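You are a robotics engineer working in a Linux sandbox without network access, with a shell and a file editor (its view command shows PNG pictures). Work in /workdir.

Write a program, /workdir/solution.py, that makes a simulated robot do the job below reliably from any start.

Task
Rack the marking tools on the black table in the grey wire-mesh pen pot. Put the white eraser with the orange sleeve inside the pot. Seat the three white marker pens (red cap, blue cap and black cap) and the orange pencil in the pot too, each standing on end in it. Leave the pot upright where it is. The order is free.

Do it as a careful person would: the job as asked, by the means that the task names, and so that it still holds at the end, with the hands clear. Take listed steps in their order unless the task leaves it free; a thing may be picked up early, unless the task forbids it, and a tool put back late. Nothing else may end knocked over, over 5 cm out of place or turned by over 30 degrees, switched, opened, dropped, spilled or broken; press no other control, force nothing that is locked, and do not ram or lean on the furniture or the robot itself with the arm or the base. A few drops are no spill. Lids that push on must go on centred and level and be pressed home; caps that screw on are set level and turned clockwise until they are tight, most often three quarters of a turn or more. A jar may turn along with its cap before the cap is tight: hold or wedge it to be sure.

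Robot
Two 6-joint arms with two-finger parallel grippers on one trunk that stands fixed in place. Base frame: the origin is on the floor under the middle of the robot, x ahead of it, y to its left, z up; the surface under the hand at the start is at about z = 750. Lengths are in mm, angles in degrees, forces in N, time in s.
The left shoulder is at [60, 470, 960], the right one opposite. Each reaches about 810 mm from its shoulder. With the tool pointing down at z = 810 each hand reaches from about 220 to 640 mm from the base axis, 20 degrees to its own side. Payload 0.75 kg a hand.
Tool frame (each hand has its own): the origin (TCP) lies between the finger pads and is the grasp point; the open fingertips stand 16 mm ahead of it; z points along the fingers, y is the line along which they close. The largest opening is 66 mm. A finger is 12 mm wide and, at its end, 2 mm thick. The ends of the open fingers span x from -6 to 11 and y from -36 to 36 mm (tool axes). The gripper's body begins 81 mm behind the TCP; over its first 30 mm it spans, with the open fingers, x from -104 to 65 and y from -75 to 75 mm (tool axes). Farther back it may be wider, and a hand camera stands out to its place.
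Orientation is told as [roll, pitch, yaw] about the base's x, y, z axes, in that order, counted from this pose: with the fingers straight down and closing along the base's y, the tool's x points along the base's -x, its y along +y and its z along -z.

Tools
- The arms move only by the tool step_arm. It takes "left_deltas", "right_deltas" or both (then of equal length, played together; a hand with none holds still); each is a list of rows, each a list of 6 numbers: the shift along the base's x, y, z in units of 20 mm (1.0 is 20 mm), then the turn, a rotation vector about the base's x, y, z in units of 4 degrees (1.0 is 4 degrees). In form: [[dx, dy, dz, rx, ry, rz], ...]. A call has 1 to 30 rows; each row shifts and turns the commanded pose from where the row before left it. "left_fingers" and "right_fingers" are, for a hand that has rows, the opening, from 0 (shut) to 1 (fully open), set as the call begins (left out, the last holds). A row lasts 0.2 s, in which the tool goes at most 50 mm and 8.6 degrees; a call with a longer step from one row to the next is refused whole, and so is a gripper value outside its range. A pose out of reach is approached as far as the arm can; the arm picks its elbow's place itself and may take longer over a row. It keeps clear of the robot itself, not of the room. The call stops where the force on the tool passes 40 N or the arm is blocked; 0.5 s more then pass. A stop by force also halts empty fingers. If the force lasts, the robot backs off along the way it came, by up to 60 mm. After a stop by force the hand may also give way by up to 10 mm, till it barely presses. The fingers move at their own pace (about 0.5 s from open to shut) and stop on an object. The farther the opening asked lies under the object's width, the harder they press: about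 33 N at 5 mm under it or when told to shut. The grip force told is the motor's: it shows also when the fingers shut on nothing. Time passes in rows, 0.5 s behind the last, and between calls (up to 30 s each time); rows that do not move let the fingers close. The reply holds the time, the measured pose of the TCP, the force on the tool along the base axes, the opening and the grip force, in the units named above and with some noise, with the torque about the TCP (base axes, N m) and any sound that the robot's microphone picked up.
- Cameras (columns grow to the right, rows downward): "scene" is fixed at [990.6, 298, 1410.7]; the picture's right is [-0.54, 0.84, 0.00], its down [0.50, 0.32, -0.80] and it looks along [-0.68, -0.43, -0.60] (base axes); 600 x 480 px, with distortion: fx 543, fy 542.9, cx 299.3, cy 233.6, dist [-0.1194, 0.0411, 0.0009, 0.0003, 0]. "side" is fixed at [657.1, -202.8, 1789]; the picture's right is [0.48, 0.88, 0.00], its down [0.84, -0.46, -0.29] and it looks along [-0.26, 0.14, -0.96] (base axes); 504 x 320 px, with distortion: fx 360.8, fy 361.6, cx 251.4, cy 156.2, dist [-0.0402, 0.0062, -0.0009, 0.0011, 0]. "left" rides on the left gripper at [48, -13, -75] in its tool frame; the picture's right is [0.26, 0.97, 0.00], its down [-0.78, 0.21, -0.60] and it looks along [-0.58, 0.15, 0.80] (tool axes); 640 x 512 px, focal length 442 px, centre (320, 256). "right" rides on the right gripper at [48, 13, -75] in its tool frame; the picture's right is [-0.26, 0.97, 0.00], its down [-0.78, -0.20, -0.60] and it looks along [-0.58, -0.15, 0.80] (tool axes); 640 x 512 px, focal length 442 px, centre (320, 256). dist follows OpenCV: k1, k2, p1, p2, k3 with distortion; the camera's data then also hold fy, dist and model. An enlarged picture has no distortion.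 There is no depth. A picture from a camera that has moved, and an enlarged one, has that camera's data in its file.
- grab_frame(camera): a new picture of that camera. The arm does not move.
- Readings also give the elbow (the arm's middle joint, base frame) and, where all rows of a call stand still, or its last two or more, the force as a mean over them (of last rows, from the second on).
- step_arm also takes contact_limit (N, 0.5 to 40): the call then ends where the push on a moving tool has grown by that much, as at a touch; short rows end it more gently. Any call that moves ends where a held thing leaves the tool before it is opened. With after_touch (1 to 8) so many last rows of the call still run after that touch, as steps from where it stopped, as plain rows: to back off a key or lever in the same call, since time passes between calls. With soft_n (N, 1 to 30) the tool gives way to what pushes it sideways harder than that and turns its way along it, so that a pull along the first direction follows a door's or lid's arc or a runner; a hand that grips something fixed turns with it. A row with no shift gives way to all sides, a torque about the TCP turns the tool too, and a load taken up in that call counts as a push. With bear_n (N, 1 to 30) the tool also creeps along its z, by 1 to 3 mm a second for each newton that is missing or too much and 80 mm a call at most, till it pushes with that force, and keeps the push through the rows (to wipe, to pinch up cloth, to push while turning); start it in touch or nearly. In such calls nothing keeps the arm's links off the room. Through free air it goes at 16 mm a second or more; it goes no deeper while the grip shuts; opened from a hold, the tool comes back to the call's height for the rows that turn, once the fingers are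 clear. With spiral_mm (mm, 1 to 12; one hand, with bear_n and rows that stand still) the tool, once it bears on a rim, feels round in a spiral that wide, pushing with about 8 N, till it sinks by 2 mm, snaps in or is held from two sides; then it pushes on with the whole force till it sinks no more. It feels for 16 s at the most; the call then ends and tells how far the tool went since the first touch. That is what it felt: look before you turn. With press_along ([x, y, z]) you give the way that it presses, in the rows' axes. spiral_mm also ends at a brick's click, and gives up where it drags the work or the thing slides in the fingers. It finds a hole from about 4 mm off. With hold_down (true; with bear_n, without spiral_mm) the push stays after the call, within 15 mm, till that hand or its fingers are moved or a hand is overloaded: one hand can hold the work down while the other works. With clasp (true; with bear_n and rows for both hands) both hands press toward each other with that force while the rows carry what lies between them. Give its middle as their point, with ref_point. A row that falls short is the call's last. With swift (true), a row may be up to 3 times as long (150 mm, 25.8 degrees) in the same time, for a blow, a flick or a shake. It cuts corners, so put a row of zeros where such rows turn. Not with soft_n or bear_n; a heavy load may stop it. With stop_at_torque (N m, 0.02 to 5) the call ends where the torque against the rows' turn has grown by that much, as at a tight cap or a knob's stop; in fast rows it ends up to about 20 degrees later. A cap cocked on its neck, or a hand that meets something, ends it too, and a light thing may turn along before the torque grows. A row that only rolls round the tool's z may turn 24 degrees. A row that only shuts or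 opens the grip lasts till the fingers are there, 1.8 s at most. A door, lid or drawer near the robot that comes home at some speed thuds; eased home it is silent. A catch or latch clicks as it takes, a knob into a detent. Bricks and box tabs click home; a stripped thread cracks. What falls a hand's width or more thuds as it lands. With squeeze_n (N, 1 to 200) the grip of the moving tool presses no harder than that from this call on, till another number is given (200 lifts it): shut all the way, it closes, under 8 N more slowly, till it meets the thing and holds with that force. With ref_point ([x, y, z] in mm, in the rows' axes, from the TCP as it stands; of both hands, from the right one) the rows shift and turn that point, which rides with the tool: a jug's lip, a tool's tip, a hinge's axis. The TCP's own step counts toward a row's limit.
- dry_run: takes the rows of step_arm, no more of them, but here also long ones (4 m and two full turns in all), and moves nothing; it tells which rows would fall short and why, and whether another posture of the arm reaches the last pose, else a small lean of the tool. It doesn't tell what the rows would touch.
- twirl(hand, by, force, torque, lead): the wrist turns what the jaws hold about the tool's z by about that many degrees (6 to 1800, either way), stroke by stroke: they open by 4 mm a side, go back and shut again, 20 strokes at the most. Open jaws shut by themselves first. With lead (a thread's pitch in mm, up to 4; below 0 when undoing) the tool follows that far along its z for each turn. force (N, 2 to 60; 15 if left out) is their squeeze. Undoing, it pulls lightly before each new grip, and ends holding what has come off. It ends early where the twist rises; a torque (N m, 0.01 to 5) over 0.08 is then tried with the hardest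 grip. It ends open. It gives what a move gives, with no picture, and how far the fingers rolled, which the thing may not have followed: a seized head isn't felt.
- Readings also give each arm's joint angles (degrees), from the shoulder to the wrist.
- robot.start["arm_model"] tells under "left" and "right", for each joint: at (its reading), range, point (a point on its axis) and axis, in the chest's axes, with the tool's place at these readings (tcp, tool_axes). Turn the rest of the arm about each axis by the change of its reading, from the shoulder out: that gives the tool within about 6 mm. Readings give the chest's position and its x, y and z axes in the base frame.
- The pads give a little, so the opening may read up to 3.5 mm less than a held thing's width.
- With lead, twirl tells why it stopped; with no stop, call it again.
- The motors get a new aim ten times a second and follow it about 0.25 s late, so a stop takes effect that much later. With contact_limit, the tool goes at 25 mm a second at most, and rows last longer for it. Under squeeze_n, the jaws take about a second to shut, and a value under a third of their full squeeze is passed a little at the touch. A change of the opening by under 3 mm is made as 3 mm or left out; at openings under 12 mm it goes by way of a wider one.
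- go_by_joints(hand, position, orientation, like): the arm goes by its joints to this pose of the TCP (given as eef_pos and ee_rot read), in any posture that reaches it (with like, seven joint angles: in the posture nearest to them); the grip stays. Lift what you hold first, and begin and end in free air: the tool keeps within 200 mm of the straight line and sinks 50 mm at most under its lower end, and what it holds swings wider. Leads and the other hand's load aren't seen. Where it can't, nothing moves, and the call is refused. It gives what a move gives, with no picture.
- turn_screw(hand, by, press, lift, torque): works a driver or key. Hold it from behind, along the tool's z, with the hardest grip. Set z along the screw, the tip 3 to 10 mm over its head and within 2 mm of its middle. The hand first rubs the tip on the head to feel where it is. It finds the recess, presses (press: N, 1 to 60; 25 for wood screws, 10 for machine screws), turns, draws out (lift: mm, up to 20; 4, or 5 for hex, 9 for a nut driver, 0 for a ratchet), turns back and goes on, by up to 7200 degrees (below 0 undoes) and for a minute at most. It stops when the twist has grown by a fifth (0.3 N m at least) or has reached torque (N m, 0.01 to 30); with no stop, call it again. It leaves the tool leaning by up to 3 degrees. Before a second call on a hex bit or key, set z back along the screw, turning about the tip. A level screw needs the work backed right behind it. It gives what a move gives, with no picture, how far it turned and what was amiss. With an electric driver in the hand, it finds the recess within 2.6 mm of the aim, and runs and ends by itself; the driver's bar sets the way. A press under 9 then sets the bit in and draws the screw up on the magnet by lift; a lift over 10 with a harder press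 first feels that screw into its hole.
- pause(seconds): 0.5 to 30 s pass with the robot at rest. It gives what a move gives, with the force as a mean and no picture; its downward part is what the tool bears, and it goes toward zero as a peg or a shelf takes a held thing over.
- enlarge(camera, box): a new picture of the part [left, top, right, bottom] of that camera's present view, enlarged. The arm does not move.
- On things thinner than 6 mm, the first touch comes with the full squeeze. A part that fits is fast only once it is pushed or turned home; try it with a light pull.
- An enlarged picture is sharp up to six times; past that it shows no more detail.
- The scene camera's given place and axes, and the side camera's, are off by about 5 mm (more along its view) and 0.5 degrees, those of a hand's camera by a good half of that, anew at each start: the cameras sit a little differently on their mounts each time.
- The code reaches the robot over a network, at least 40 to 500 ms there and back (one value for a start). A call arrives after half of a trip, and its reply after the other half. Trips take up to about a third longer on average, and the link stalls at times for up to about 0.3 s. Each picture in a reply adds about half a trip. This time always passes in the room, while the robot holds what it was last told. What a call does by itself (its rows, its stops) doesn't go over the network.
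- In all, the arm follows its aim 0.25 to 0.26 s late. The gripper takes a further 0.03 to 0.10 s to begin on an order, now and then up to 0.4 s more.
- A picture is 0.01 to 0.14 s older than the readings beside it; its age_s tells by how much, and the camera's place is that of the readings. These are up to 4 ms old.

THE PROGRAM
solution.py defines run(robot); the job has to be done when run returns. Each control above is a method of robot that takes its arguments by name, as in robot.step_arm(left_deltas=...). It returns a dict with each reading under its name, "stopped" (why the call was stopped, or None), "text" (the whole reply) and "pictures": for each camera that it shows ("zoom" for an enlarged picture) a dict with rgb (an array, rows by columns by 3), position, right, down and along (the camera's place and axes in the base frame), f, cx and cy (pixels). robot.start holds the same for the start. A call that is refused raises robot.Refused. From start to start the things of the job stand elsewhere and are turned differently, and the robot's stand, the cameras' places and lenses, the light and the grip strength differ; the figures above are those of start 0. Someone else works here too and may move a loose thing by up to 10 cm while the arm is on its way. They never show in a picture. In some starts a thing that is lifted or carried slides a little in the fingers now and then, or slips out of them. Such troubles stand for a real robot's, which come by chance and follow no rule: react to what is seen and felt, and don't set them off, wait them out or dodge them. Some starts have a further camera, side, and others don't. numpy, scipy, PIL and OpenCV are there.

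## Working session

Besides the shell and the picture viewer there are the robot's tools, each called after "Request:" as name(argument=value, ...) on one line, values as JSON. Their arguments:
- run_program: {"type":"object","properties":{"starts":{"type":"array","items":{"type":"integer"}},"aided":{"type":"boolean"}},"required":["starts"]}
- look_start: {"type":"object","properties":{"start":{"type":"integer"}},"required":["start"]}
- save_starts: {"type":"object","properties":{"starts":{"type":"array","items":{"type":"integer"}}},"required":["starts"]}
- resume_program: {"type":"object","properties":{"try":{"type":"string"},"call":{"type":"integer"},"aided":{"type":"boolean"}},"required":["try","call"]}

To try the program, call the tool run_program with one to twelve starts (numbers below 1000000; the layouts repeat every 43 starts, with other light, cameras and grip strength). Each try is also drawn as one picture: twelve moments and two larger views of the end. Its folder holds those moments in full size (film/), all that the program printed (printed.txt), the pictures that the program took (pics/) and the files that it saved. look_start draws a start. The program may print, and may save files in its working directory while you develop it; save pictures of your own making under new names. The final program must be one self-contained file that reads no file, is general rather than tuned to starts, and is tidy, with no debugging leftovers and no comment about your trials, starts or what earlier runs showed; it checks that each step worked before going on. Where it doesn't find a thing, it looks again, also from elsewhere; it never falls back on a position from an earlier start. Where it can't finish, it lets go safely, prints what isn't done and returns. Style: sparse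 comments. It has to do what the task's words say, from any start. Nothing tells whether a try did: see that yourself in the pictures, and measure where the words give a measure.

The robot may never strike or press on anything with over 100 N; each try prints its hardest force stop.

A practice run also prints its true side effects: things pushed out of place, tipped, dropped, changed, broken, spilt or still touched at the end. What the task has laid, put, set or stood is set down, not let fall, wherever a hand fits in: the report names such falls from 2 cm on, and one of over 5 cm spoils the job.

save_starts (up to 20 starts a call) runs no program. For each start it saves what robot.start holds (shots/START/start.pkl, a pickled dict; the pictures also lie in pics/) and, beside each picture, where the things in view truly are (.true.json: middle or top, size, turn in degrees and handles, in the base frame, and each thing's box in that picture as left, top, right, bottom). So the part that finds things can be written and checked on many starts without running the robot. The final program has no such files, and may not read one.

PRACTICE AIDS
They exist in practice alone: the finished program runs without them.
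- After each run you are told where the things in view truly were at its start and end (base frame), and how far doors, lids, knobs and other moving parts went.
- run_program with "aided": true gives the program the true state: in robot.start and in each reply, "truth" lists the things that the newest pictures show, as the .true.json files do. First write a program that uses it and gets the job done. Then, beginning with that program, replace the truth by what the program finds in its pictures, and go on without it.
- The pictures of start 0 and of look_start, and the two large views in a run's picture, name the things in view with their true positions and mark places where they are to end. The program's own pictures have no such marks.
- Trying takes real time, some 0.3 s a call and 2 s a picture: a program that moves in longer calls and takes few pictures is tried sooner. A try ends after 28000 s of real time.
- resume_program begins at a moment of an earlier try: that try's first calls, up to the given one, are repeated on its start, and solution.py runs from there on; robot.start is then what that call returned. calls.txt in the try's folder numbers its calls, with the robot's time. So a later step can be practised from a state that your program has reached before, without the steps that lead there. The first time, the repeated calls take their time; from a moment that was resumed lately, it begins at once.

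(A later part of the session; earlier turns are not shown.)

```bash
cd /workdir/dev && cat d_search.py e_kin.py f_belief.py
```

```text
# ---------------------------------------------------------------- searching the table

AREA_MIDDLE, AREA_HALF = vec(480, 0), vec(350, 680)
CELL = 2.0


def plan_view(view, centre, half, z):
    """The picture laid on the level z, in a box about centre."""
    x, y = (c + np.arange(-int(h / CELL), int(h / CELL) + 1) * CELL for c, h in zip(centre, half))
    points = np.stack(np.broadcast_arrays(x[None], y[:, None], z), -1)
    uv = view.pixels(points)
    zoom = view.scale(np.r_[centre, z]) * CELL
    rgb = cv2.GaussianBlur(view.rgb, (0, 0), min(0.4 * zoom, 2)) if zoom > 1.5 else view.rgb
    seen = view.shows(uv) & ((points - view.pose.p) @ view.pose.R[:, 2] > 30)
    return sample(rgb, uv), seen, points[..., :2]


def pot_places(view, centre, half, count):
    total = 0
    for z, share in ((97.6, 1.0), (10.8, 0.6)):
        rgb, seen, points = plan_view(view, centre, half + 50, TABLE + z)
        level = np.log(rgb.mean(2) + 12)
        thin = cv2.morphologyEx(level, cv2.MORPH_TOPHAT, np.ones((7, 7), np.uint8))
        r = np.hypot(*grid(50, CELL).T).reshape(51, 51)
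        ring, beside = np.exp(-((r - 39.3) / 1.8) ** 2), np.exp(-((r - 47) / 2.5) ** 2)
        kernel = (ring / ring.sum() - beside / beside.sum()).astype(np.float32)
        total = total + share * cv2.filter2D(np.minimum(thin, 0.45) * seen, -1, kernel)
    total, points, out = total[25:-25, 25:-25], points[25:-25, 25:-25], []
    for _ in range(count):
        at = points[np.unravel_index(np.argmax(total), total.shape)]
        out.append(lying("pot", *at, 0))
        total[norm(points - at, axis=-1) < 14] = -9
    return out


class Turned:
    """Plan views turned so that things at one angle lie along their rows."""

    def __init__(self, maps, degrees):
        h, w = maps[0].shape
        c, s = abs(math.cos(rad(degrees))), abs(math.sin(rad(degrees)))
        size = (int(w * c + h * s), int(w * s + h * c))
        self.warp = cv2.getRotationMatrix2D((w / 2, h / 2), degrees, 1)
        self.warp[:, 2] += (size[0] - w) / 2, (size[1] - h) / 2
        self.maps = [cv2.warpAffine(m, self.warp, size, borderMode=cv2.BORDER_REPLICATE) for m in maps]
        self.size, self.means, self.way = (w, h), {}, 1

    def box(self, layer, x, length, width, y=0):
        key = layer, int(length / CELL) | 1, int(width / CELL) | 1
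        if key not in self.means:
            self.means[key] = cv2.blur(self.maps[layer], key[1:])
        return np.roll(self.means[key], (-round(y / CELL), -round(self.way * x / CELL)), (0, 1))

    def stripe(self, layer, x, length, width, beside, full):
        out = np.maximum(self.box(layer, x, length, width, beside), self.box(layer, x, length, width, -beside))
        return np.minimum((self.box(layer, x, length, width) - out) / full, 1)

    def likeness(self, name):
        box, stripe = self.box, self.stripe
        if name == "pencil":
            parts = [stripe(ORANGE, x, 22, 2, 10, 0.6) for x in (-37, -12, 12, 37)]
            beyond = np.maximum(box(ORANGE, 70, 12, 2), box(ORANGE, -62, 12, 2))
            score = 0.5 * np.min(parts, 0) + 0.5 * np.mean(parts, 0) - 0.2 * beyond
        elif name == "eraser":
            sleeve = np.minimum(stripe(ORANGE, -12, 30, 16, 22, 0.5), stripe(GREY, -12, 30, 16, 22, 0.3) + 0.4)
            tip = np.minimum((box(WHITE, 19, 16, 14) - box(WHITE, -12, 30, 16)) / 0.5, 1)
            tail = np.minimum((box(ORANGE, -24, 10, 16) - box(ORANGE, -42, 10, 16)) / 0.5, 1)
            score = 0.5 * np.minimum(sleeve, tip + 0.3) + 0.15 * (tip + tail + stripe(WHITE, 19, 16, 10, 22, 0.7))
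        else:
            barrel = np.sort([stripe(WHITE, x, 24, 6, 18, 0.7) for x in (-45, -20, 4)], 0)
            ends = np.minimum(box(WHITE, 8, 14, 6) - box(WHITE, 30, 14, 6), box(WHITE, -49, 14, 6) - box(WHITE, -69, 14, 6))
            score = 0.3 * barrel[0] + 0.18 * barrel[1] + 0.12 * barrel[2] + 0.4 * np.minimum(ends, 1)
            if name == "black marker":
                tints = [stripe(layer, x, 34, 6, 18, 0.4) for layer in (RED, BLUE) for x in (44, -85)]
                score -= 0.5 * np.maximum(np.max(tints, 0), 0)
            else:
                cap = stripe(RED if name == "red marker" else BLUE, 44, 38, 6, 18, 0.5)
                score = np.minimum(0.5 * (score + cap), 2 * cap)
        return cv2.warpAffine(score, self.warp, self.size, flags=cv2.WARP_INVERSE_MAP | cv2.INTER_LINEAR)


def lying_places(view, names, centre, half, count):
    rgb, seen, points = plan_view(view, centre, half + 90, TABLE + 7)
    if not seen.any():
        return {name: [] for name in names}
    stack = layers_of(rgb)
    level = stack[GREY] + 25
    maps = [np.log(stack[WHITE] + 15), np.log(level), stack[RED] / level, stack[BLUE] / level, stack[ORANGE] / level]
    maps = [np.where(seen, m, np.median(m[seen])).astype(np.float32) for m in maps]
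    best = {name: (np.full(seen.shape, -9, np.float32), np.zeros(seen.shape)) for name in names}
    for degrees in range(0, 180, 5):
        turned = Turned(maps, degrees)
        for turned.way in (1, -1):
            for name, (top, yaw) in best.items():
                score = turned.likeness(name)
                yaw[score > top] = rad(degrees) + (turned.way < 0) * math.pi
                np.maximum(top, score, out=top)
    out = {name: [] for name in names}
    for name, (top, yaw) in best.items():
        top, yaw, at = (a[45:-45, 45:-45] for a in (top, yaw, points))
        for _ in range(count):
            k = np.unravel_index(np.argmax(top), top.shape)
            if top[k] > 0.15:
                out[name].append(lying(name, *at[k], yaw[k]))
            offset = np.abs((at - at[k]) @ rot_z(yaw[k])[:2, :2])
            top[(offset[..., 0] < 0.5 * SHAPES[name].length) & (offset[..., 1] < 14)] = -9
    return out


def twin(name, pose):
    """The pose end for end that is easily mistaken for this one."""
    return pose @ Pose(({"black marker": -41.0, "pencil": -1.5}[name], 0, 0), rot_z(math.pi))


def strip(view, pose, x0, x1, ys):
    """Mean colours along lines that run beside a thing's axis, as seen from the camera."""
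    side = unit(np.cross(pose.R[:, 0], pose.p - view.pose.p))
    points = pose.p + np.linspace(x0, x1, 12)[None, :, None] * pose.R[:, 0] + ys[:, None, None] * side
    uv = view.pixels(points)
    seen = view.shows(uv).all(0) & ~view.blocked(points.mean(0), None)
    return sample(view.rgb, uv)[:, seen].mean(1) if seen.sum() > 5 else None


def right_way_round(view, name, pose):
    """Positive as far as the view speaks for this pose rather than its twin."""
    marks = []
    for option in (pose, twin(name, pose)):
        if name == "pencil":
            ends = [strip(view, option, *x, np.linspace(-1.5, 1.5, 3)) for x in ((46, 55), (-56, -49))]
            if any(end is None for end in ends):
                return 0.0
            warmth = [(end[:, 0] - end[:, 2]).mean() / (end.mean() + 25) for end in ends]
            marks.append(4 * (warmth[0] - warmth[1]))
        else:
            across = strip(view, option, 34, 62, np.arange(-13, 13.1, 1))
            if across is None:
                return 0.0
            marks.append(math.log(np.log(across.mean(1) + 8).std() + 0.02))
    return marks[0] - marks[1]


def settle(view, name, pose, doubt=0.0):
    """Fits a thing that rests on the table; doubt is how far off the camera's height may be."""
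    tilt = doubt / 2.5
    pose = refine([view], name, pose, spread(6, 6, doubt, tilt, tilt, 0 if name == "pot" else 6))
    return Trace(view, name, pose).match(), pose


def search(view, names, centre=None, reach=0, doubt=0.0, count=3):
    """For each name, the places on the table where it may be, as (match, pose), best first."""
    centre, half = (AREA_MIDDLE, AREA_HALF) if centre is None else (centre[:2], vec(reach, reach))
    flat = [name for name in names if name != "pot"]
    places = lying_places(view, flat, centre, half, count) if flat else {}
    if "pot" in names:
        places["pot"] = pot_places(view, centre, half, count)
    out = {}
    for name, poses in places.items():
        out[name] = []
        for pose in poses:
            shifts = (-8, 0, 8) if name == "pencil" else (0,)
            match, pose = max((settle(view, name, pose @ Pose((x, 0, 0)), doubt) for x in shifts), key=lambda e: e[0])
            if name == "eraser":
                edgewise = settle(view, name, resting(name, pose @ Pose(R=rot_of((math.pi / 2, 0, 0)))), doubt)
                match, pose = edgewise if edgewise[0] > match + 0.12 else (match, pose)
            if name in ("pencil", "black marker") and right_way_round(view, name, pose) < 0:
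                match, pose = settle(view, name, twin(name, pose), doubt)
            out[name].append((match, pose))
        out[name].sort(key=lambda entry: -entry[0])
    return out


def agreement(views, name, pose, tolerance=0.0):
    """The match over several views, each counting as far as it has the thing in sight."""
    total, weight = 0.0, 0.0
    for view in views:
        trace, reach = Trace(view, name, pose), float(np.clip(tolerance * view.scale(pose.p), 1.5, 7))
        share = min(trace.in_sight(), 0.6)
        total += share * trace.match(reach, 0.8 if reach < 2.5 else 1.6 if reach < 5 else 3.0)
        weight += share
    return total / max(weight, 0.3)


def pursue(views, name, guesses, cov, allowed=lambda pose: True):
    """Tries guessed poses on the views and fits the best few; the first guess is favoured."""
    scores = np.array([agreement(views, name, pose, 2.2) for pose in guesses])
    tips = np.array([pose(np.diag(SHAPES[name].half)[:2]).ravel() for pose in guesses])
    best, k = (-1.0, guesses[0]), 0
    for attempt in range(min(7, len(guesses))):
        pose = refine(views, name, guesses[k], cov)
        score = agreement(views, name, pose)
        if score > best[0] + (0.06 if best[0] > 0 and attempt else 0) and allowed(pose):
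            best = (score, pose)
        scores[norm(tips - tips[k], axis=1) < 5] = -9
        k = np.argmax(scores)
    return best


def clutter_of(view, things):
    """Plan maps of where the table is bare, and of where something bright lies that is none of these things."""
    rgb, seen, points = plan_view(view, AREA_MIDDLE, AREA_HALF, TABLE + 4)
    level = np.log(cv2.GaussianBlur(rgb, (0, 0), 1.0).mean(2) + 15)
    usual = np.median(level[seen & (np.abs(points - (430, 0)) < (150, 400)).all(2)])
    ground = np.minimum(cv2.morphologyEx(level, cv2.MORPH_OPEN, np.ones((31, 31), np.uint8)), usual + 0.35)
    for balls in things:
        view.hide(np.vstack([balls[:, :3] + (balls[:, 3:] + 3) * way for way in np.r_[np.eye(3), -np.eye(3)]]), 2)
    bright = (level - ground > 0.6) & plan_view(view, AREA_MIDDLE, AREA_HALF, TABLE + 4)[1]
    return seen & ~bright, cv2.morphologyEx(bright.astype(np.uint8), cv2.MORPH_OPEN, np.ones((3, 3))) > 0


class Margin:
    """How far points lie inside the marked part of a plan map."""

    def __init__(self, marked):
        self.depth = CELL * cv2.distanceTransform(marked.astype(np.uint8), cv2.DIST_L2, 3)

    def __call__(self, points):
        return sample(self.depth, (points[..., :2] - AREA_MIDDLE + AREA_HALF) / CELL)


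# ---------------------------------------------------------------- arm geometry

UPPER, FORE, HAND, BEND = 305.9, 300.0, 199.7, rad(11.25)
SIDE = {"left": 1, "right": -1}
SHOULDER = {hand: vec(60, 470 * side, 960) for hand, side in SIDE.items()}
LEAST = np.radians([-170, -98, 33, -168, 16, -168])
MOST = np.radians([170, 66, 165, 168, 121, 168])
EASY = np.radians([10, 10, 25, 25, 20, 25])


def chain(hand, q):
    """Elbow, wrist and tool pose."""
    waist = rot_z(q[0])
    elbow = SHOULDER[hand] + UPPER * (waist @ rot_y(q[1] + BEND)[:, 2])
    fore = waist @ rot_y(q[1] + q[2])
    wrist = elbow + FORE * fore[:, 2]
    R = fore @ rot_z(q[3]) @ rot_y(q[4]) @ rot_z(q[5])
    return elbow, wrist, Pose(wrist + HAND * R[:, 2], R)


def solve(hand, tool):
    x, y, z = tool.p - HAND * tool.R[:, 2] - SHOULDER[hand]
    d = math.sqrt(x * x + y * y + z * z)
    if not 60 < d < UPPER + FORE:
        return None
    waist, line = math.atan2(y, x), math.atan2(math.hypot(x, y), z)
    above = math.acos((UPPER ** 2 + d * d - FORE ** 2) / (2 * UPPER * d))
    below = math.acos((FORE ** 2 + d * d - UPPER ** 2) / (2 * FORE * d))
    M = (rot_z(waist) @ rot_y(line + below)).T @ tool.R
    return vec(waist, line - above - BEND, above + below + BEND, math.atan2(M[1, 2], M[0, 2]),
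               math.atan2(math.hypot(M[0, 2], M[1, 2]), M[2, 2]), math.atan2(M[2, 1], -M[2, 0]))


def awkwardness(q):
    """Grows near the joints' limits, a stretched elbow and a straight wrist."""
    room = -1 if q is None else np.minimum(q - LEAST, MOST - q)
    return math.inf if np.min(room) < 0 else float((np.maximum(1 - room / EASY, 0) ** 2).sum())


def loads(q):
    """The levers by which gravity bends each joint."""
    sp, cp = math.sin(q[1] + q[2]), math.cos(q[1] + q[2])
    s4, c4, s5, c5 = math.sin(q[3]), math.cos(q[3]), math.sin(q[4]), math.cos(q[4])
    shoulder = 0.95 * math.sin(q[1] + BEND) + 0.7 * sp + 0.4 * (cp * c4 * s5 + sp * c5)
    return vec(0, shoulder, sp, -sp * s4 * s5, cp * s5 + c4 * sp * c5, 0)


def pointing(azimuth, tilt):
    return rot_z(azimuth) @ rot_y(-tilt) @ DOWN


def finger_points(opening):
    z = vec(16, 11, 6, 1, -4, -9, -14, -20, -26, -33, -42, -50, -58)
    x0, x1, y0, y1 = (np.interp(-z, -FINGER[:, 0], FINGER[:, k]) for k in range(1, 5))
    return np.vstack([np.c_[x, side * (opening / 2 + y), z, 0 * z]
                      for side in (-1, 1) for x in (x0, (x0 + x1) / 2, x1) for y in (y0, y1)])


def finger_balls(opening):
    return np.array([(2, side * (opening / 2 + y), z, r) for side in (-1, 1)
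                     for y, z, r in ((2, 10, 7), (6, -4, 12), (13, -24, 19), (17, -48, 27))])


def body_balls(hand):
    rail = [(0, y, -88, 23) for y in np.linspace(-60, 60, 7)]
    return np.array(rail + [(50, -13 * SIDE[hand], -79, 15), (-52, 0, -112, 30), (-80, 0, -112, 32),
                            (0, 0, -125, 40), (0, 0, -160, 42), (0, 0, -200, 50)])


def link_balls(hand, q):
    elbow, wrist, _ = chain(hand, q)
    t = np.linspace(0, 0.86, 7)[:, None]
    return np.c_[elbow + t * (wrist - elbow), np.full(len(t), 40)]


# ---------------------------------------------------------------- what is known

# Joint offsets, base shift, give of the joints under load, and the camera's seat on the hand.
ARM_DOUBT = np.r_[np.radians([0.7, 0.6, 0.6, 2.4, 2.4, 2.4]), 7, 7, 4, np.radians([0, 0.3, 0.3, 0.2, 0.2, 0]),
                  2.2, 2.2, 3.5, np.radians([0.25] * 3)]
ARM_FLEX = np.radians([0, 0, 0, 0.2, 0.15, 0])
ARM_SLACK = spread(0.8, 0.8, 1.0, 0.2, 0.2, 0.15)
CAMERA_DOUBT = spread(8, 8, 8, 0.7, 0.7, 0.7)


def on_table(name, reach, turn):
    return spread(reach, reach, 0.2, 0.1, 0.1, 0 if name == "pot" else turn)


class Belief:
    """One Gaussian over the errors of arms and cameras and over the poses of the things."""

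    def __init__(self):
        sizes = {hand: len(ARM_DOUBT) for hand in HANDS}
        sizes.update(dict.fromkeys([hand + " slack" for hand in HANDS] + ["scene", "side"] + list(SHAPES), 6))
        ends = np.cumsum(list(sizes.values()))
        self.slot = {key: np.arange(end - size, end) for (key, size), end in zip(sizes.items(), ends)}
        self.x, self.P = np.zeros(ends[-1]), np.zeros((ends[-1],) * 2)
        self.base, self.holder, self.q, self.mount = {}, {}, {}, {}
        for hand in HANDS:
            self.reset(hand, np.diag(ARM_DOUBT ** 2))
            self.reset(hand + " slack", ARM_SLACK)
        for camera in ("scene", "side"):
            self.reset(camera, CAMERA_DOUBT)

    def reset(self, key, cov):
        k = self.slot[key]
        self.x[k], self.P[k], self.P[:, k] = 0, 0, 0
        self.P[np.ix_(k, k)] = cov

    def loosen(self, key, cov):
        self.P[np.ix_(self.slot[key], self.slot[key])] += cov

    def arm_at(self, hand, q):
        keep = math.exp(-norm(q - self.q.get(hand, q)) / rad(40))
        k = self.slot[hand + " slack"]
        self.x[k] *= keep
        self.P[k] *= keep
        self.P[:, k] *= keep
        self.loosen(hand + " slack", (1 - keep ** 2) * ARM_SLACK)
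        self.q[hand] = q

    def put(self, name, pose, cov, hand=None):
        """Starts a thing afresh: in the room, or in the tool frame of a hand."""
        self.base[name], self.holder[name] = pose, hand
        self.reset(name, cov)

    def drop(self, name):
        self.base.pop(name, None)
        self.holder.pop(name, None)

    def bend(self, hand, q, x):
        k = x[self.slot[hand]]
        return k[:6] + (ARM_FLEX + k[9:15]) * loads(q)

    def tool(self, hand, x=None, q=None):
        """Where the tool truly is at these joint readings."""
        x, q = self.x if x is None else x, self.q[hand] if q is None else q
        slack = x[self.slot[hand + " slack"]]
        return chain(hand, q + self.bend(hand, q, x))[2].moved(x[self.slot[hand][6:9]] + slack[:3], slack[3:])

    def joints(self, hand, tool):
        """The joint readings at which the tool is truly there."""
        slack = self.x[self.slot[hand + " slack"]]
        q = solve(hand, tool.moved(-self.x[self.slot[hand][6:9]] - slack[:3], -slack[3:]))
        return None if q is None else q - self.bend(hand, q, self.x)

    def camera(self, view, x=None):
        x = self.x if x is None else x
        error = x[self.slot[view.camera][-6:]]
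        if view.camera not in HANDS:
            return view.told.moved(error[:3], error[3:])
        return self.tool(view.camera, x) @ self.mount[view.camera] @ Pose(error[:3], rot_of(error[3:]))

    def own_pose(self, name, x=None):
        d = (self.x if x is None else x)[self.slot[name]]
        return self.base[name].moved(d[:3], d[3:])

    def pose(self, name, x=None):
        hand = self.holder[name]
        return self.tool(hand, x) @ self.own_pose(name, x) if hand else self.own_pose(name, x)

    def balls(self, skip=()):
        return {name: placed(SHAPES[name].balls, self.pose(name)) for name in self.base
                if name != "pot" and name not in skip}

    def apparent(self, view, names):
        """The slots that bear on these things in this view, and their poses in it as those change."""
        carriers = {view.camera} | {self.holder[name] for name in names if self.holder[name]}
        keys = sorted(carriers) + [hand + " slack" for hand in HANDS if hand in carriers] + list(names)
        k = np.concatenate([self.slot[key] for key in keys])
        k = k[np.diag(self.P)[k] > 0]

        def place(d):
            x = self.x.copy()
            x[k] += d
            back = view.pose @ self.camera(view, x).inv()
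            return [back @ self.pose(name, x) for name in names]

        return k, place

    def doubt(self, view, name):
        """The covariance of a thing's pose as this view would show it."""
        k, place = self.apparent(view, [name])
        here = place(np.zeros(len(k)))[0]
        J = np.array([place(1e-4 * e)[0].minus(here) for e in np.eye(len(k))]).T / 1e-4
        return J @ self.P[np.ix_(k, k)] @ J.T

    def learn(self, view, found, limit=40):
        """Takes in the things found in a view, unless that strains what is known beyond the limit."""
        k, place = self.apparent(view, list(found))
        before = self.P[np.ix_(k, k)]
        d, after, strain = fit([(view, name) for name in found], place, before, (3, 4, 2.5), list(found.values()))
        if strain > limit:
            return False
        scale = np.sqrt(np.diag(before))
        gain = np.linalg.solve(before / np.outer(scale, scale), self.P[k] / scale[:, None]).T / scale
        self.x += gain @ d
        self.P -= gain @ (before - after) @ gain.T
        self.P = (self.P + self.P.T) / 2
        view.pose = self.camera(view)
        return True
```

```bash
cd /workdir/dev && cat g_arm.py h_eyes.py
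```

```text
# ---------------------------------------------------------------- moving

SAG = np.radians([0, 1.0, 0.35, 0.46, 0.3, 0])
PLAY = np.radians([0.15, 0.95, 0.4, 0.18, 0.2, 0.18])
FULL_OPENING = 66.0
PARKED = {hand: solve(hand, Pose((280, 500 * side, 1080), DOWN)) for hand, side in SIDE.items()}


class Setback(Exception):
    pass


def eased(count):
    t = np.arange(1, count + 1) / count
    return t * t * (3 - 2 * t)


def between(start, goal, lift, t):
    """A way between two postures, on which the shoulder rises by lift."""
    return start + t * t * (3 - 2 * t) * (goal - start) - vec(0, lift * math.sin(math.pi * t), 0, 0, 0, 0)


class Arms:
    """Drives the arms by their joints, allowing for their sag and for the friction that makes them lag."""

    def __init__(self, robot, belief):
        self.robot, self.belief = robot, belief
        self.read, self.opening, self.asked = {}, {}, dict.fromkeys(HANDS, FULL_OPENING)
        self.note(robot.start)
        self.command = {hand: chain(hand, q - SAG * loads(q))[2] for hand, q in belief.q.items()}
        for hand in HANDS:
            belief.mount[hand] = self.read[hand].inv() @ View(robot.start["pictures"][hand], hand).told

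    def note(self, reply):
        for hand in HANDS:
            R = Rotation.from_euler("xyz", reply[hand + "_ee_rot"], degrees=True).as_matrix() @ DOWN
            self.read[hand], self.opening[hand] = Pose(reply[hand + "_eef_pos"], R), reply[hand + "_gripper_width"]
            q = solve(hand, self.read[hand])
            if q is not None:
                self.belief.arm_at(hand, q)

    def jump(self, hand, q):
        """A free move by the robot's own planner, after which the commanded pose is known exactly."""
        tool, side = chain(hand, q)[2], -SIDE[hand]
        like = np.degrees([side * q[0], q[1], 0, q[2], side * q[3], q[4], side * q[5]])
        angles = Rotation.from_matrix(tool.R @ DOWN).as_euler("xyz", degrees=True)
        reply = self.robot.go_by_joints(hand=hand, position=tool.p.tolist(), orientation=angles.tolist(), like=like.tolist())
        self.note(reply)
        self.command[hand] = self.read[hand] if reply["stopped"] else tool

    def send(self, hand, tools, opening=None):
        """Plays commanded poses; returns why the arm stopped, if it did."""
        rows, last = [], self.command[hand]
        for tool in tools:
            d = tool.minus(last)
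            parts = int(max(norm(d[:3]) / 48, norm(d[3:]) / rad(8.4))) + 1
            rows += [(np.r_[d[:3] / 20, np.degrees(d[3:]) / 4] / parts).tolist()] * parts
            last = tool
        fingers = {}
        if opening is not None:
            self.asked[hand], fingers = opening, {hand + "_fingers": min(opening / FULL_OPENING, 1.0)}
        for first in range(0, len(rows), 30):
            reply = self.robot.step_arm(**{hand + "_deltas": rows[first:first + 30]}, **fingers)
            self.note(reply)
            if reply["stopped"]:
                self.command[hand] = self.read[hand]
                return reply["stopped"]
        self.command[hand] = last
        return None

    def follow(self, hand, path, opening=None):
        """Takes the joints along these readings."""
        q, aim = self.belief.q[hand], solve(hand, self.command[hand])
        lead = np.zeros(6) if aim is None else aim - q + SAG * loads(q)
        tools = []
        for goal in path:
            step, q = goal - q, goal
            inside = np.clip(lead, -PLAY, PLAY)
            excess = (lead - inside) * math.exp(-norm(step) / rad(25)) * ((lead - inside) * step > -1e-7)
            lead = np.clip(inside + 15 * step, -PLAY, PLAY) + excess
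            tools.append(chain(hand, q - SAG * loads(q) + lead)[2])
        return self.send(hand, tools, opening)

    def swing(self, hand, goal, lift, slowness=1.0, opening=None):
        """Moves through the joints' own space; returns why it stopped, if it did."""
        q = self.belief.q[hand]
        tools = [chain(hand, between(q, goal, lift, t))[2] for t in np.linspace(0, 1, 9)]
        steps = np.array([b.minus(a) for a, b in zip(tools, tools[1:])])
        size = np.maximum(norm(steps[:, :3], axis=1) / 26, norm(steps[:, 3:], axis=1) / rad(5.5)).sum()
        return self.follow(hand, [between(q, goal, lift, t) for t in eased(int(slowness * size) + 3)], opening)

    def line(self, hand, goal, pace=12.0, opening=None):
        """Moves the tool straight to a true pose; returns why it stopped, if it did."""
        start = self.belief.tool(hand)
        d = goal.minus(start)
        count = int(max(norm(d[:3]), 150 * norm(d[3:])) / pace) + 2
        path = [self.belief.joints(hand, start.toward(goal, t)) for t in eased(count)]
        if any(q is None for q in path):
            raise Setback(f"the {hand} arm can't go straight there")
        return self.follow(hand, path, opening)

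    def go(self, hand, goal, within=4.0, points=((0, 0, 10),), pace=12.0, opening=None):
        """Moves straight and corrects until these points of the tool frame are near their goals."""
        for attempt in range(4):
            stopped = self.line(hand, goal, pace / (1 + attempt), opening)
            if stopped and "force" not in stopped:
                raise Setback(f"the {hand} arm stopped: {stopped}")
            miss = (self.belief.tool(hand)(points) - goal(points)) * (1, 1, 0.6)
            if norm(miss, axis=1).max() < within or miss[:, 2].min() > 7 and not stopped:
                break
        return norm(miss, axis=1).max()

    def rest(self, hand):
        self.send(hand, [self.command[hand]] * 4)

    def grip(self, hand, opening):
        self.send(hand, [self.command[hand]] * 4, opening)
        return self.opening[hand]


# ---------------------------------------------------------------- looking

ENOUGH = {"pot": 0.2, "eraser": 0.5, "pencil": 0.42, "red marker": 0.42, "blue marker": 0.42, "black marker": 0.33}
HELD = spread(3, 0.5, 3, 1, 4, 1)
LOOSE = spread(3, 3, 2, 4, 4, 4)
FLOOR = TABLE + POT.floor
PINCH = vec(2, 0, 10)


def tinted(view, pose):
    """Whether a marker's barrel has a red or a blue cap at either end."""
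    for option in (pose, twin("black marker", pose)):
        cap = strip(view, option, 28, 60, vec(-3, 0, 3))
        if cap is not None:
            r, g, b = cap.mean(0)
            if max(r - max(g, b), b - r) > 0.3 * (cap.mean() + 25):
                return True
    return False


def inside(name, pose, pot, margin=0.0):
    balls = placed(SHAPES[name].balls, pose)
    low = balls[balls[:, 2] < TABLE + POT.height]
    return len(low) > 0 and (norm(low[:, :2] - pot[:2], axis=1) + low[:, 3]).max() < POT.inner + margin


def pen_guesses(name, pose, pot):
    """Ways in which a pen may have come to stand in the pot."""
    room, (foot, top) = POT.inner - SHAPES[name].radius, ends(name, pose)
    fine, coarse = (spots[norm(spots, axis=1) < room + 1] for spots in (grid(35, 3.5), grid(32, 8)))
    rim = [room * bearing(a)[:2] for a in np.radians(np.arange(0, 360, 10))]
    lines = [(a, a) for a in fine] + [((foot - pot)[:2], b) for b in fine] + [(a, b) for a in coarse for b in rim]
    for a, b in lines:
        way = unit(vec(*(b - a), POT.height - POT.floor))
        yield Pose(vec(*(pot[:2] + a), FLOOR + 1) + way * SHAPES[name].length / 2, rot_of(turn_between(top - foot, way)) @ pose.R)


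def eraser_guesses(pot):
    """Ways in which the eraser may stand, lean or lie in the pot."""
    chance = np.random.default_rng(0)
    for _ in range(4500):
        pitch = chance.choice([0, math.pi / 2, -math.pi / 2, chance.uniform(-1.4, 1.4), chance.uniform(-1.4, 1.4)])
        R = rot_z(chance.uniform(0, 2 * math.pi)) @ rot_y(pitch) @ rot_of((chance.choice([0, 0, math.pi / 2]), 0, 0))
        spot = (POT.inner - 8 - 14 * math.cos(pitch)) * chance.uniform(-1, 1, 2)
        pose = Pose((*(pot[:2] + spot), FLOOR + np.abs(R[2]) @ Eraser.half), R)
        if inside("eraser", pose, pot, -1):
            yield pose


class Eyes:
    def __init__(self, robot, belief, arms):
        self.robot, self.belief, self.arms = robot, belief, arms
        self.fixed = {camera: View(picture, camera) for camera, picture in robot.start["pictures"].items()
                      if camera in ("scene", "side")}
        self.racked, self.facing = [], {}
        self.ruled_out = {name: [] for name in SHAPES}
        self.bare = self.clear = None

    def view(self, camera, about=None, reach=0):
        """A new picture, if asked enlarged about a point; None where that point is out of the picture."""
        if about is None:
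            picture = self.robot.grab_frame(camera=camera)["pictures"][camera]
        else:
            wide = self.fixed[camera]
            wide.pose = self.belief.camera(wide)
            uv, half = wide.pixels(about), max(reach * wide.scale(about), 20)
            if np.any(uv < 0) or np.any(uv > wide.size):
                return None
            box = np.r_[np.maximum(uv - half, 0), np.minimum(uv + half, wide.size - 1)]
            picture = self.robot.enlarge(camera=camera, box=[int(v) for v in box])["pictures"]["zoom"]
        view = View(picture, camera)
        if camera in HANDS:
            tool = view.told @ self.belief.mount[camera].inv()
            self.belief.arm_at(camera, solve(camera, tool))
            hide_fingers(view, tool, self.arms.opening[camera])
        self.furnish(view)
        return view

    def views(self, hand, about, reach):
        views = [self.view(hand)] + [self.view(camera, about, reach) for camera in self.fixed]
        return [view for view in views if view]

    def furnish(self, *views):
        for view in views:
            view.pose, view.blockers = self.belief.camera(view), self.belief.balls()
            for hand in HANDS:
                if hand != view.camera:
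                    gripper = np.vstack([finger_balls(self.arms.opening[hand]), body_balls(hand)])
                    view.blockers[hand] = np.vstack([placed(gripper, self.belief.tool(hand)),
                                                     link_balls(hand, self.belief.q[hand])])

    def plausible(self, view, name, match, pose):
        if match < ENOUGH[name] or name == "black marker" and tinted(view, pose):
            return False
        return name == "pot" or "pot" not in self.belief.base or norm((pose.p - self.belief.pose("pot").p)[:2]) > 40

    def locate(self, view, name, reach=0):
        """The pose in which the view shows a thing, or None; reach widens the search on the table."""
        expected, cov = self.belief.pose(name), self.belief.doubt(view, name)
        sigma = math.sqrt(np.linalg.eigvalsh(cov[:3, :3])[-1])
        if not reach and Trace(view, name, expected).in_sight() < (0.3 if sigma < 8 else 0.15):
            return None
        fixed_in_place = self.belief.holder[name] or name in self.racked
        options = []
        if sigma < 8 or fixed_in_place or on_end(expected):
            pose = refine([view], name, expected, 2 * cov + spread(1, 1, 0.5, 0.3, 0.3, 0.5), 2 * sigma + 2)
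            options.append((Trace(view, name, pose).match(), pose))
        if fixed_in_place or on_end(expected) and options[0][0] > 0.35:
            return options[0][1] if options[0][0] > 0.33 else None
        if not options or options[0][0] < ENOUGH[name] + 0.2:
            doubt = min(math.sqrt(cov[2, 2]), 8)
            options += search(view, [name], expected.p, min(3 * sigma + 12, 90) + reach, doubt, 2)[name]
        options = [(match, pose) for match, pose in options if self.plausible(view, name, match, pose)]
        return max(options, key=lambda entry: entry[0])[1] if options else None

    def turn_about(self, view, name, pose):
        """Weighs up which way round the pencil or the black marker lies, and returns its pose in the view."""
        known = self.belief.pose(name)
        if pose.R[:, 0] @ known.R[:, 0] < 0:
            pose = twin(name, pose)
        evidence = right_way_round(view, name, pose) * min(view.scale(pose.p), 1.5)
        self.facing[name] = self.facing.get(name, 0) + float(np.clip(evidence, -3, 3))
        if self.facing[name] < 0:
            self.facing[name] *= -1
            self.belief.put(name, twin(name, known), on_table(name, 30, 15))
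            pose = twin(name, pose)
        return settle(view, name, pose, 2)[1]

    def has_moved(self, view, name, pose):
        cov = self.belief.doubt(view, name)
        floor = 1.5 + 0.3 * math.sqrt(np.diag(cov)[:3].max())
        k = [0, 1] if name == "pot" else [0, 1, 5]
        miss = pose.minus(self.belief.pose(name))
        strain = miss[k] @ np.linalg.solve((cov + spread(floor, floor, 0, 0, 0, 2))[np.ix_(k, k)], miss[k])
        return strain > 16 or name == "eraser" and norm(miss[3:5]) > 0.7

    def lay(self, name, pose, reach=40):
        if name == "pot" and name in self.belief.base:
            shift = (pose.p - self.belief.pose(name).p) * (1, 1, 0)
            for other in self.racked:
                self.belief.put(other, self.belief.pose(other).moved(shift), LOOSE)
        self.belief.put(name, resting(name, pose), on_table(name, reach, reach / 2))

    def observe(self, view, names=None, hunt=None):
        """Learns from a view; returns the things that it confirms."""
        belief, found = self.belief, {}
        self.furnish(view)
        for name in names or [name for name in belief.base if name not in self.racked]:
            pose = self.locate(view, name, 120 if name == hunt else 0)
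            if pose is None:
                continue
            if not belief.holder[name] and name not in self.racked:
                if name in ("pencil", "black marker"):
                    pose = self.turn_about(view, name, pose)
                if self.has_moved(view, name, pose):
                    self.lay(name, pose)
            found[name] = pose
        if not found or belief.learn(view, found):
            return set(found)
        for left_out in found if len(found) > 1 else ():
            rest = {name: pose for name, pose in found.items() if name != left_out}
            if belief.learn(view, rest, 25):
                return set(rest)
        return set()

    def discover(self, view, names, centre=None, reach=0, doubt=0.0):
        """Searches a view for things whose places aren't known."""
        found = {}
        for name, options in search(view, names, centre, reach, doubt).items():
            options = [pose for match, pose in options if self.plausible(view, name, match, pose)
                       and all(norm(pose.p - place) > 25 for place in self.ruled_out[name])]
            if options:
                found[name], self.facing[name] = options[0], 0.3
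                self.lay(name, options[0])
        if found:
            self.belief.learn(view, found)
        return set(found)

    def map_table(self, view):
        bare, littered = clutter_of(view, [placed(SHAPES[name].balls, self.belief.pose(name)) for name in self.belief.base])
        self.bare, self.clear = Margin(bare), Margin(~littered)

    def check_grip(self, views, name):
        """Finds how a held thing sits in the fingers, however it may have slid."""
        belief = self.belief
        hand = belief.holder[name]
        tool, grip = belief.tool(hand), belief.own_pose(name)
        guesses = [grip] + [Pose(PINCH, rot_y(a)) @ Pose(-PINCH) @ grip @ Pose((slide, 0, 0))
                            for a in np.radians(np.arange(-44, 45, 2)) for slide in range(-24, 25, 6)]
        guesses = [tool @ guess for guess in guesses if abs(guess.inv()(PINCH)[0]) < SHAPES[name].length / 2 + 4]
        axes = np.kron(np.eye(2), tool.R)
        self.furnish(*views)
        score, pose = pursue(views, name, guesses or [tool @ grip], axes @ (HELD + spread(0, 1, 0, 0, 0, 0)) @ axes.T)
        if score < 0.28:
            return False
        belief.put(name, squared(name, tool.inv() @ pose), HELD, hand)
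        for view in views:
            self.observe(view)
        return True

    def check_racked(self, views, name, thorough):
        """Finds how a thing stands in the pot; False if it isn't seen there."""
        belief = self.belief
        pose, pot = belief.pose(name), belief.pose("pot").p
        others = np.vstack([balls for other, balls in belief.balls([name]).items() if other in self.racked] + [[(0, 0, 0, 1)]])

        def allowed(option):
            own = placed(SHAPES[name].balls, option)
            overlap = (own[:, 3:] + others[:, 3] - cdist(own[:, :3], others[:, :3])).max()
            return inside(name, option, pot, 4) and overlap < 6

        self.furnish(*views)
        score, found = pursue(views, name, [pose], LOOSE, allowed)
        if thorough or score < 0.4:
            guesses = eraser_guesses(pot) if name == "eraser" else pen_guesses(name, pose, pot)
            score, found = pursue(views, name, [pose] + [guess for guess in guesses if allowed(guess)], LOOSE, allowed)
        if score < 0.25:
            return False
        belief.put(name, found, spread(1.5, 1.5, 1.5, 2, 2, 2))
        return True
```

```bash
cd /workdir/dev && cat i_plan.py
```

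```text
# ---------------------------------------------------------------- planning

STAND_FRONT, STAND_TOP = 178, 845
AZIMUTHS = np.radians(np.arange(-165, 181, 15))
SAFE_LOW, SAFE_HIGH = vec(305, -400), vec(590, 300)


class Room:
    """What the hands have to keep clear of."""

    def __init__(self, belief, skip=()):
        self.pot = belief.pose("pot").p if "pot" in belief.base else None
        self.balls = np.vstack(list(belief.balls(skip).values()) + [np.array([(0, 0, 0, 1.0)])])

    def gap(self, balls, table=True):
        (x, y, z), r = balls[:, :3].T, balls[:, 3]
        gaps = [np.maximum(x - STAND_FRONT, z - STAND_TOP), np.maximum(np.hypot(x - 60, np.abs(y) - 470) - 100, z - 1000),
                (cdist(balls[:, :3], self.balls[:, :3]) - self.balls[:, 3]).min(1)]
        if table:
            gaps.append(z - TABLE)
        if self.pot is not None:
            gaps.append(wall_gap(x - self.pot[0], y - self.pot[1], z))
        return float((np.min(gaps, 0) - r).min())

    def arm_gap(self, hand, q, tool, carried=None):
        balls = [finger_balls(FULL_OPENING), body_balls(hand)] + ([] if carried is None else [carried])
        return self.gap(np.vstack([placed(np.vstack(balls), tool), link_balls(hand, q)]))


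def wall_gap(x, y, z):
    across = np.hypot(x, y) - (POT.radius + POT.inner) / 2
    return np.hypot(across, np.maximum(z - TABLE - POT.height + 1.7, 0)) - 1.8


def route(belief, hand, goal, room, carried=None):
    """How far the shoulder has to rise on the way to a posture."""
    start, ts = belief.q[hand], np.linspace(0, 1, 25)
    best = (-math.inf, 0)
    for lift in np.radians([0, 5, 10, 16, 24, 34, 46]):
        path = [between(start, goal, lift, t) for t in ts]
        gaps = np.array([room.arm_gap(hand, q, belief.tool(hand, q=q), carried) for q in path])
        wanted = np.minimum(35, np.minimum(gaps[0] - 4 + 150 * ts, gaps[-1] - 4 + 150 * (1 - ts)))
        best = max(best, (min((gaps - wanted).min(), 0), -lift))
        if best[0] >= 0:
            break
    return -best[1]


def viewpoint(belief, hand, target, azimuth, tilt, distance, rolled=False):
    """The posture nearest to the wished one from which the hand's camera sees a target past the fingers."""
    best, room = (math.inf, None), Room(belief)
    for turn in np.radians([0, 20, -20, 45, -45, 75, -75, 110, -110, 150, -150]):
        for more in np.radians([0, 15, 30, 45]):
            for farther in (0, 50, 110, 190):
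                R = pointing(azimuth + turn, tilt + more) @ rot_z(math.pi * rolled)
                ray = vec(48, 0, -75) + (distance + farther) * vec(-0.4, 0, 0.92)
                tool = Pose(target - R @ ray, R)
                q = belief.joints(hand, tool)
                cost = abs(turn) + 1.5 * more + farther / 120 + awkwardness(q)
                if cost < best[0] and room.arm_gap(hand, q, tool) > 45:
                    best = (cost, q)
    return best[1]


def grip_width(name, grip):
    return 2 * float(SHAPES[name].half @ np.abs(grip.R[1]))


def squared(name, grip):
    """The grip as the closing fingers leave it: centred and flat against the pads."""
    k = 1 + np.argmax(np.abs(grip.R[1, 1:]))
    turn = turn_between(grip.R[:, k] * np.sign(grip.R[1, k]), vec(0, 1, 0))
    return Pose(grip.p * (1, 0, 1), rot_of(turn) @ grip.R)


def foot_of(name, grip):
    """The free end of a held thing and the direction from it to the fingers, in the tool frame."""
    back = grip.R[:, 0] * -math.copysign(1, grip.p @ grip.R[:, 0])
    return grip.p - back * SHAPES[name].length / 2, back


def slant_of(name, grip):
    back = foot_of(name, grip)[1]
    return math.atan2(back[0], -back[2])


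class Grasp:
    """The pose of a thing in the tool frame as the fingers reach it, and where it is to go next."""

    def __init__(self, name, grip, cost, goal, hand=None):
        self.name, self.grip, self.cost, self.goal, self.hand = name, grip, cost, goal, hand
        self.width = grip_width(name, squared(name, grip))
        self.opening = self.width + 16

    def tool(self, pose):
        return pose @ self.grip.inv()


def side_grip(name, pose, end, tilt, inset, rolled=False, lean=0):
    """The tool points along a lying thing, with its fingertips on the table at inset from one end."""
    along = -end * unit(pose.R[:, 0] * (1, 1, 0))
    leaning = rot_of(along * rad(lean))
    R = leaning @ pointing(heading(along), rad(tilt)) @ rot_z(math.pi * rolled)
    tool = Pose(pose.p - along * (SHAPES[name].length / 2 - inset) - R @ vec(-3 if rolled else 8, 0, 16), R)
    lowest = placed(finger_points(2 * SHAPES[name].radius + 16), tool)[:, 2].min()
    return tool.moved(leaning[:, 2] * (TABLE - lowest) / leaning[2, 2]).inv() @ pose


def top_grip(pose, way, tilt, rolled):
    """The tool takes the standing eraser from above, across its thin side."""
    R = pointing(heading(way * pose.R[:, 1]), rad(tilt)) @ rot_z(math.pi * rolled)
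    return Pose(pose.p + (Eraser.half[0] - 9) * UP - R @ vec(2.5, 0, 16), R).inv() @ pose


def onward_grasps(name, pose):
    """Grasps by one end, from which a thing goes into the pot or, if it is the lying eraser, onto its end."""
    if on_end(pose):
        return [Grasp(name, top_grip(pose, way, tilt, rolled), 0.3 * rolled, "pot")
                for way in (1, -1) for tilt in (16, 8, 23, 0, 31, 40) for rolled in (False, True)]
    if name == "eraser":
        return [Grasp(name, side_grip(name, pose, end, tilt, 9), abs(tilt - 42) / 30, "stand")
                for end in (1, -1) for tilt in (42, 48, 35)]
    return [Grasp(name, side_grip(name, pose, end, tilt, 22 if name == "pencil" and end > 0 else 13), abs(tilt - 40) / 60, "pot")
            for end in (1, -1) for tilt in (40, 47, 32, 24)]


def relay_grasps(name, pose):
    """Grasps that serve only to lay a thing down in a handier place."""
    if on_end(pose):
        return [Grasp(name, top_grip(pose, way, tilt, rolled), tilt / 60, "stand")
                for way in (1, -1) for tilt in (0, 16, 32, 46) for rolled in (False, True)]
    middle = SHAPES[name].length / 2
    return [Grasp(name, side_grip(name, pose, end, tilt, inset, rolled, lean),
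                  (lean / 15) ** 2 + 0.3 * rolled + 0.4 * (inset < middle) + abs(tilt - 12) / 80, "lay")
            for end in (1, -1) for tilt in (12, 0, 24, 36, 47) for inset in (middle, 0.3 * middle + 4)
            for rolled in (False, True) for lean in (0, 10, -10, 20, -20)]


class Placing:
    """Where a held thing is set down, and the line along which it comes."""

    def __init__(self, cost=math.inf, pose=None, way=UP, goal="pot"):
        self.cost, self.pose, self.way, self.goal = cost, pose, way, goal

    def tool(self, grip, height=0.0):
        return (self.pose @ grip.inv()).moved(self.way * height / self.way[2])


def free_lines(name, room, later):
    """Feet on the pot's floor and directions along which a pen goes in, with their costs."""
    r, depth = SHAPES[name].radius, POT.height - POT.floor
    near = room.balls[norm(room.balls[:, :2] - room.pot[:2], axis=1) < 70] - (*room.pot[:2], FLOOR, 0)

    def gaps(feet, leans, radius):
        gap = POT.inner - radius - np.maximum(norm(feet, axis=1), norm(feet + leans * depth, axis=1))
        feet, ways = np.c_[feet, 0 * gap], unit(np.c_[leans, 0 * gap + 1])
        for ball in near:
            gap = np.minimum(gap, norm(np.cross(ball[:3] - feet, ways), axis=1) - ball[3] - radius)
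        return gap

    spots = grid(32.5, 2.5)
    spots = spots[gaps(spots, 0 * spots, r) > -6]
    leans = np.array([(0, 0)] + [math.tan(rad(lean)) * bearing(rad(a))[:2] for lean in (4, 8, 12, 16) for a in range(0, 360, 30)])
    cost = np.zeros(len(spots))
    if later and len(spots):
        others = grid(25, 5)
        others = others[norm(others, axis=1) < 26]
        kept = np.minimum(gaps(others, 0 * others, 9), (cdist(spots, others) - 18) / 3)
        if later > 1:
            kept = np.minimum(np.minimum(kept[:, :, None], kept[:, None]), (cdist(others, others) - 18) / 3).max(2)
        cost = 0.2 * np.maximum(5.5 - kept.max(1), 0) ** 2
    feet, cost, leans = np.repeat(spots, len(leans), 0), np.repeat(cost, len(leans)), np.tile(leans, (len(spots), 1))
    gap, steep, top = gaps(feet, leans, r), norm(leans, axis=1), feet + leans * depth
    ahead = (top * unit(leans)).sum(1)
    topple = np.sqrt(np.maximum(ahead ** 2 + (POT.inner - r) ** 2 - (top ** 2).sum(1), 0)) - ahead
    if name == "pencil":
        cost += np.where(steep > 0.1, 0.06 * topple + 1 - ahead / (norm(top, axis=1) + 1), 3)
    else:
        cost += np.where(steep > 0.1, 1 + 0.06 * topple, 8 * steep)
    cost += 0.25 * np.maximum(5.5 - gap, 0) ** 2
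    if later:
        shoulder = min(SHOULDER.values(), key=lambda s: norm(s - room.pot))
        cost += 0.04 * (25 - feet @ unit(unit((room.pot - shoulder)[:2]) + (0.5, 0)))
    order = [k for k in np.argsort(cost) if gap[k] > 0.5]
    kinds = np.c_[np.round(feet / 7.5), np.round(top / 12)][order]
    order = np.array(order, int)[np.sort(np.unique(kinds, axis=0, return_index=True)[1])][:120]
    return [(cost[k], vec(*(feet[k] + room.pot[:2]), FLOOR), unit(np.r_[leans[k], 1])) for k in order]


class Planner:
    """Chooses grasps and placings for one thing, as the room stands now."""

    def __init__(self, belief, name, racked, bare, clear):
        self.belief, self.name, self.room = belief, name, Room(belief, [name])
        self.bare, self.clear, self.known = bare, clear, {}
        later = sum("marker" in other and other not in racked and other != name for other in TOOLS)
        self.lines = None if name == "eraser" else free_lines(name, self.room, later)

    def hand_cost(self, hand, tool, opening, way=UP, rises=(0, 25, 60)):
        """Awkwardness and closeness to other things, in a pose and on the way down to it."""
        tools = [tool.moved(rise * way) for rise in rises]
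        joints, cost = [], 0.0
        for raised in tools:
            joints.append(self.belief.joints(hand, raised))
            cost += awkwardness(joints[-1]) * 1.4 / len(rises)
            if cost == math.inf:
                return cost
        fingers = finger_points(opening)
        roomy = 6 if norm((tool.p - self.room.pot)[:2]) < 50 else 12
        for raised, q in zip(tools, joints):
            tips = self.room.gap(placed(fingers, raised), table=False)
            body = self.room.gap(np.vstack([placed(body_balls(hand), raised), link_balls(hand, q)])) if tips > 1.5 else 0
            if body < 6:
                return math.inf
            cost += max(0, 1 - tips / roomy) + max(0, 1 - body / 20)
        low = placed(fingers, tool)
        low = low[low[:, 2] < TABLE + 9]
        return cost + (3 * max(0, 1 - self.clear(low).min() / 8) if len(low) else 0)

    def eraser_into_pot(self, hand, grip):
        """The eraser stays upright while the fingers take it as far down as they fit."""
        opening = grip_width("eraser", grip) + 5
        foot, back = foot_of("eraser", grip)
        R = pointing(0, slant_of("eraser", grip)) @ rot_z(math.pi)
        R = rot_of(turn_between(R @ back, UP)) @ R
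        points = placed(np.vstack([finger_points(opening), placed(Eraser.balls, grip)]), Pose(-R @ foot, R))
        options = []
        for x, y in grid(24, 1.5)[np.abs(grid(24, 1.5)[:, 1]) < 5]:
            for drop in range(0, 28, 3):
                across, z = np.hypot(points[:, 0] + x, points[:, 1] + y), points[:, 2] + FLOOR + drop
                gap = (np.where((across > POT.inner) & (z < TABLE + POT.height), -9, wall_gap(across, 0, z)) - points[:, 3]).min()
                if gap > 1.6:
                    options.append((drop / 4 + 0.25 * max(4 - gap, 0) ** 2 + (20 - abs(x)) / 25, x, y, drop))
        best = Placing()
        for cost, x, y, drop in sorted(options)[:1]:
            slope = np.clip(R[0, 2] / R[2, 2], (-17 - x) / POT.height, (17 - x) / POT.height)
            for azimuth in AZIMUTHS:
                tool = Pose(self.room.pot * (1, 1, 0), rot_z(azimuth)) @ Pose(vec(x, y, FLOOR + drop) - R @ foot, R)
                way = unit(slope * bearing(azimuth) + UP)
                total = cost + self.hand_cost(hand, tool, opening, way, (0, 15, 135))
                if total < best.cost:
                    best = Placing(total, tool @ grip, way)
        return best

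    def pen_into_pot(self, hand, grip):
        foot, back = foot_of(self.name, grip)
        options = []
        for azimuth in AZIMUTHS:
            R = pointing(azimuth, slant_of(self.name, grip)) @ rot_z(math.pi)
            if min(awkwardness(self.belief.joints(hand, Pose(self.room.pot + 60 * UP + x * bearing(azimuth) - R @ foot, R)))
                   for x in (0, -25)) < 3:
                options += [(cost + drop / 6, R, spot + way * drop, way) for cost, spot, way in self.lines for drop in (0, 7, 14)]
        best = Placing()
        for cost, R, spot, way in sorted(options, key=lambda entry: entry[0]):
            if cost > best.cost - 0.1:
                break
            R = rot_of(turn_between(R @ back, way)) @ R
            tool = Pose(spot - R @ foot, R)
            cost += self.hand_cost(hand, tool, grip_width(self.name, grip) + 8, way, (0, 25, 150))
            if cost < best.cost:
                best = Placing(cost, tool @ grip, way)
        return best

    def onto_table(self, hand, grip, goal):
        """A bare spot from which the thing is easily taken further, lying or standing."""
        name, slant = self.name, slant_of(self.name, grip)
        if goal == "stand":
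            R = pointing(0, slant) @ rot_z(math.pi)
        else:
            R = pointing(0, -slant % math.pi - math.pi / 2)
        rest = resting(name, Pose(R=R @ grip.R))
        if name != "eraser":
            rest = Pose(rest.p, rot_of(turn_between(R @ grip.R[:, 0], rest.R[:, 0])) @ R @ grip.R)
        opening = grip_width(name, grip) + 10
        rest = rest.moved(UP * max(0, TABLE - 1 - placed(finger_points(opening), rest @ grip.inv())[:, 2].min()))
        spots = grid(420, 30) + (450, 0)
        spots = spots[((spots > SAFE_LOW) & (spots < SAFE_HIGH)).all(1)]
        options, here = [], self.belief.pose(name).p
        for azimuth in AZIMUTHS:
            balls = placed(SHAPES[name].balls, Pose(R=rot_z(azimuth) @ rest.R))[:, :2] + spots[:, None]
            others = cdist(balls.reshape(-1, 2), self.room.balls[:, :2]).min(1).reshape(len(spots), -1) - 9
            margin = np.min([self.bare(balls), others, norm(balls - self.room.pot[:2], axis=2) - POT.radius - 15,
                             (balls - SAFE_LOW).min(2) + 40, (SAFE_HIGH - balls).min(2) + 40], (0, 2)) - SHAPES[name].radius
            cost = 2.5 * np.maximum(1 - margin / 45, 0) + norm(spots - here[:2], axis=1) / 400
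            options += [(c, azimuth, *spot) for c, spot in zip(cost[margin > 14], spots[margin > 14])]
        best, nexts = Placing(), onward_grasps(name, resting(name, rest))
        least = min(grasp.cost + self.onward_cost(taker, grasp, True) for taker in HANDS for grasp in nexts)
        for cost, azimuth, x, y in sorted(options):
            if cost + least > best.cost - 0.5 or least == math.inf:
                break
            pose = Pose((x, y, 0), rot_z(azimuth)) @ rest
            cost += self.hand_cost(hand, pose @ grip.inv(), opening)
            if cost < best.cost:
                cost += self.best_grasp(resting(name, pose), nexts, HANDS, best.cost - cost, rough=True)[0]
                if cost < best.cost:
                    best = Placing(cost, pose, UP, goal)
        return best

    def placing(self, hand, grip, goal):
        if goal != "pot":
            return self.onto_table(hand, grip, goal)
        return self.eraser_into_pot(hand, grip) if self.name == "eraser" else self.pen_into_pot(hand, grip)

    def onward_cost(self, hand, grasp, rough):
        grip = squared(self.name, grasp.grip)
        if grasp.goal != "pot" and rough:
            distances = {side: norm(self.room.pot - SHOULDER[side]) for side in HANDS}
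            return 1 + min((distances[hand] - min(distances.values())) / 25, 2)
        if grasp.goal != "pot":
            return self.placing(hand, grip, grasp.goal).cost
        key = (hand, *np.round(foot_of(self.name, grip)[0]))
            self.known[key] = self.placing(hand, grip, "pot").cost

    def best_grasp(self, pose, grasps, hands, bound=math.inf, rough=False, tries=8):
        options = [(grasp.cost + self.hand_cost(hand, grasp.tool(pose), grasp.opening), hand, grasp)
                   for hand in hands for grasp in grasps if grasp.cost < bound]
        best = (math.inf, None, None)
        for cost, hand, grasp in sorted(options, key=lambda entry: entry[0]):
            if cost >= min(best[0], bound) or tries <= 0 and best[1]:
                break
            tries -= 1
            cost += self.onward_cost(hand, grasp, rough)
            if cost < best[0]:
                best = (cost, hand, grasp)
        return best

    def grasp(self, hands, failed, relays):
        """The hand and the grasp that bring the thing into the pot most surely, shunning grasps that failed."""
        pose = self.belief.pose(self.name)
        direct, relay = onward_grasps(self.name, pose), relay_grasps(self.name, pose)
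        for grasp in direct + relay:
            tool = grasp.tool(pose)
            grasp.cost += 2 * sum(norm(tool.p - other.p) < 20 and norm(tool.minus(other)[3:]) < 0.5 for other in failed)
        cost, hand, grasp = self.best_grasp(pose, direct, hands, tries=2 if direct[0].goal != "pot" else 8)
        detour = 2.5 + 3 * relays
        if cost > detour + 1:
            other = self.best_grasp(pose, relay, hands, cost - detour, tries=1)
            if other[0] + detour < cost:
                cost, hand, grasp = other
        if hand is None:
            raise Setback(f"there is no way to take the {self.name}")
        self.cost = cost
        return hand, grasp
```

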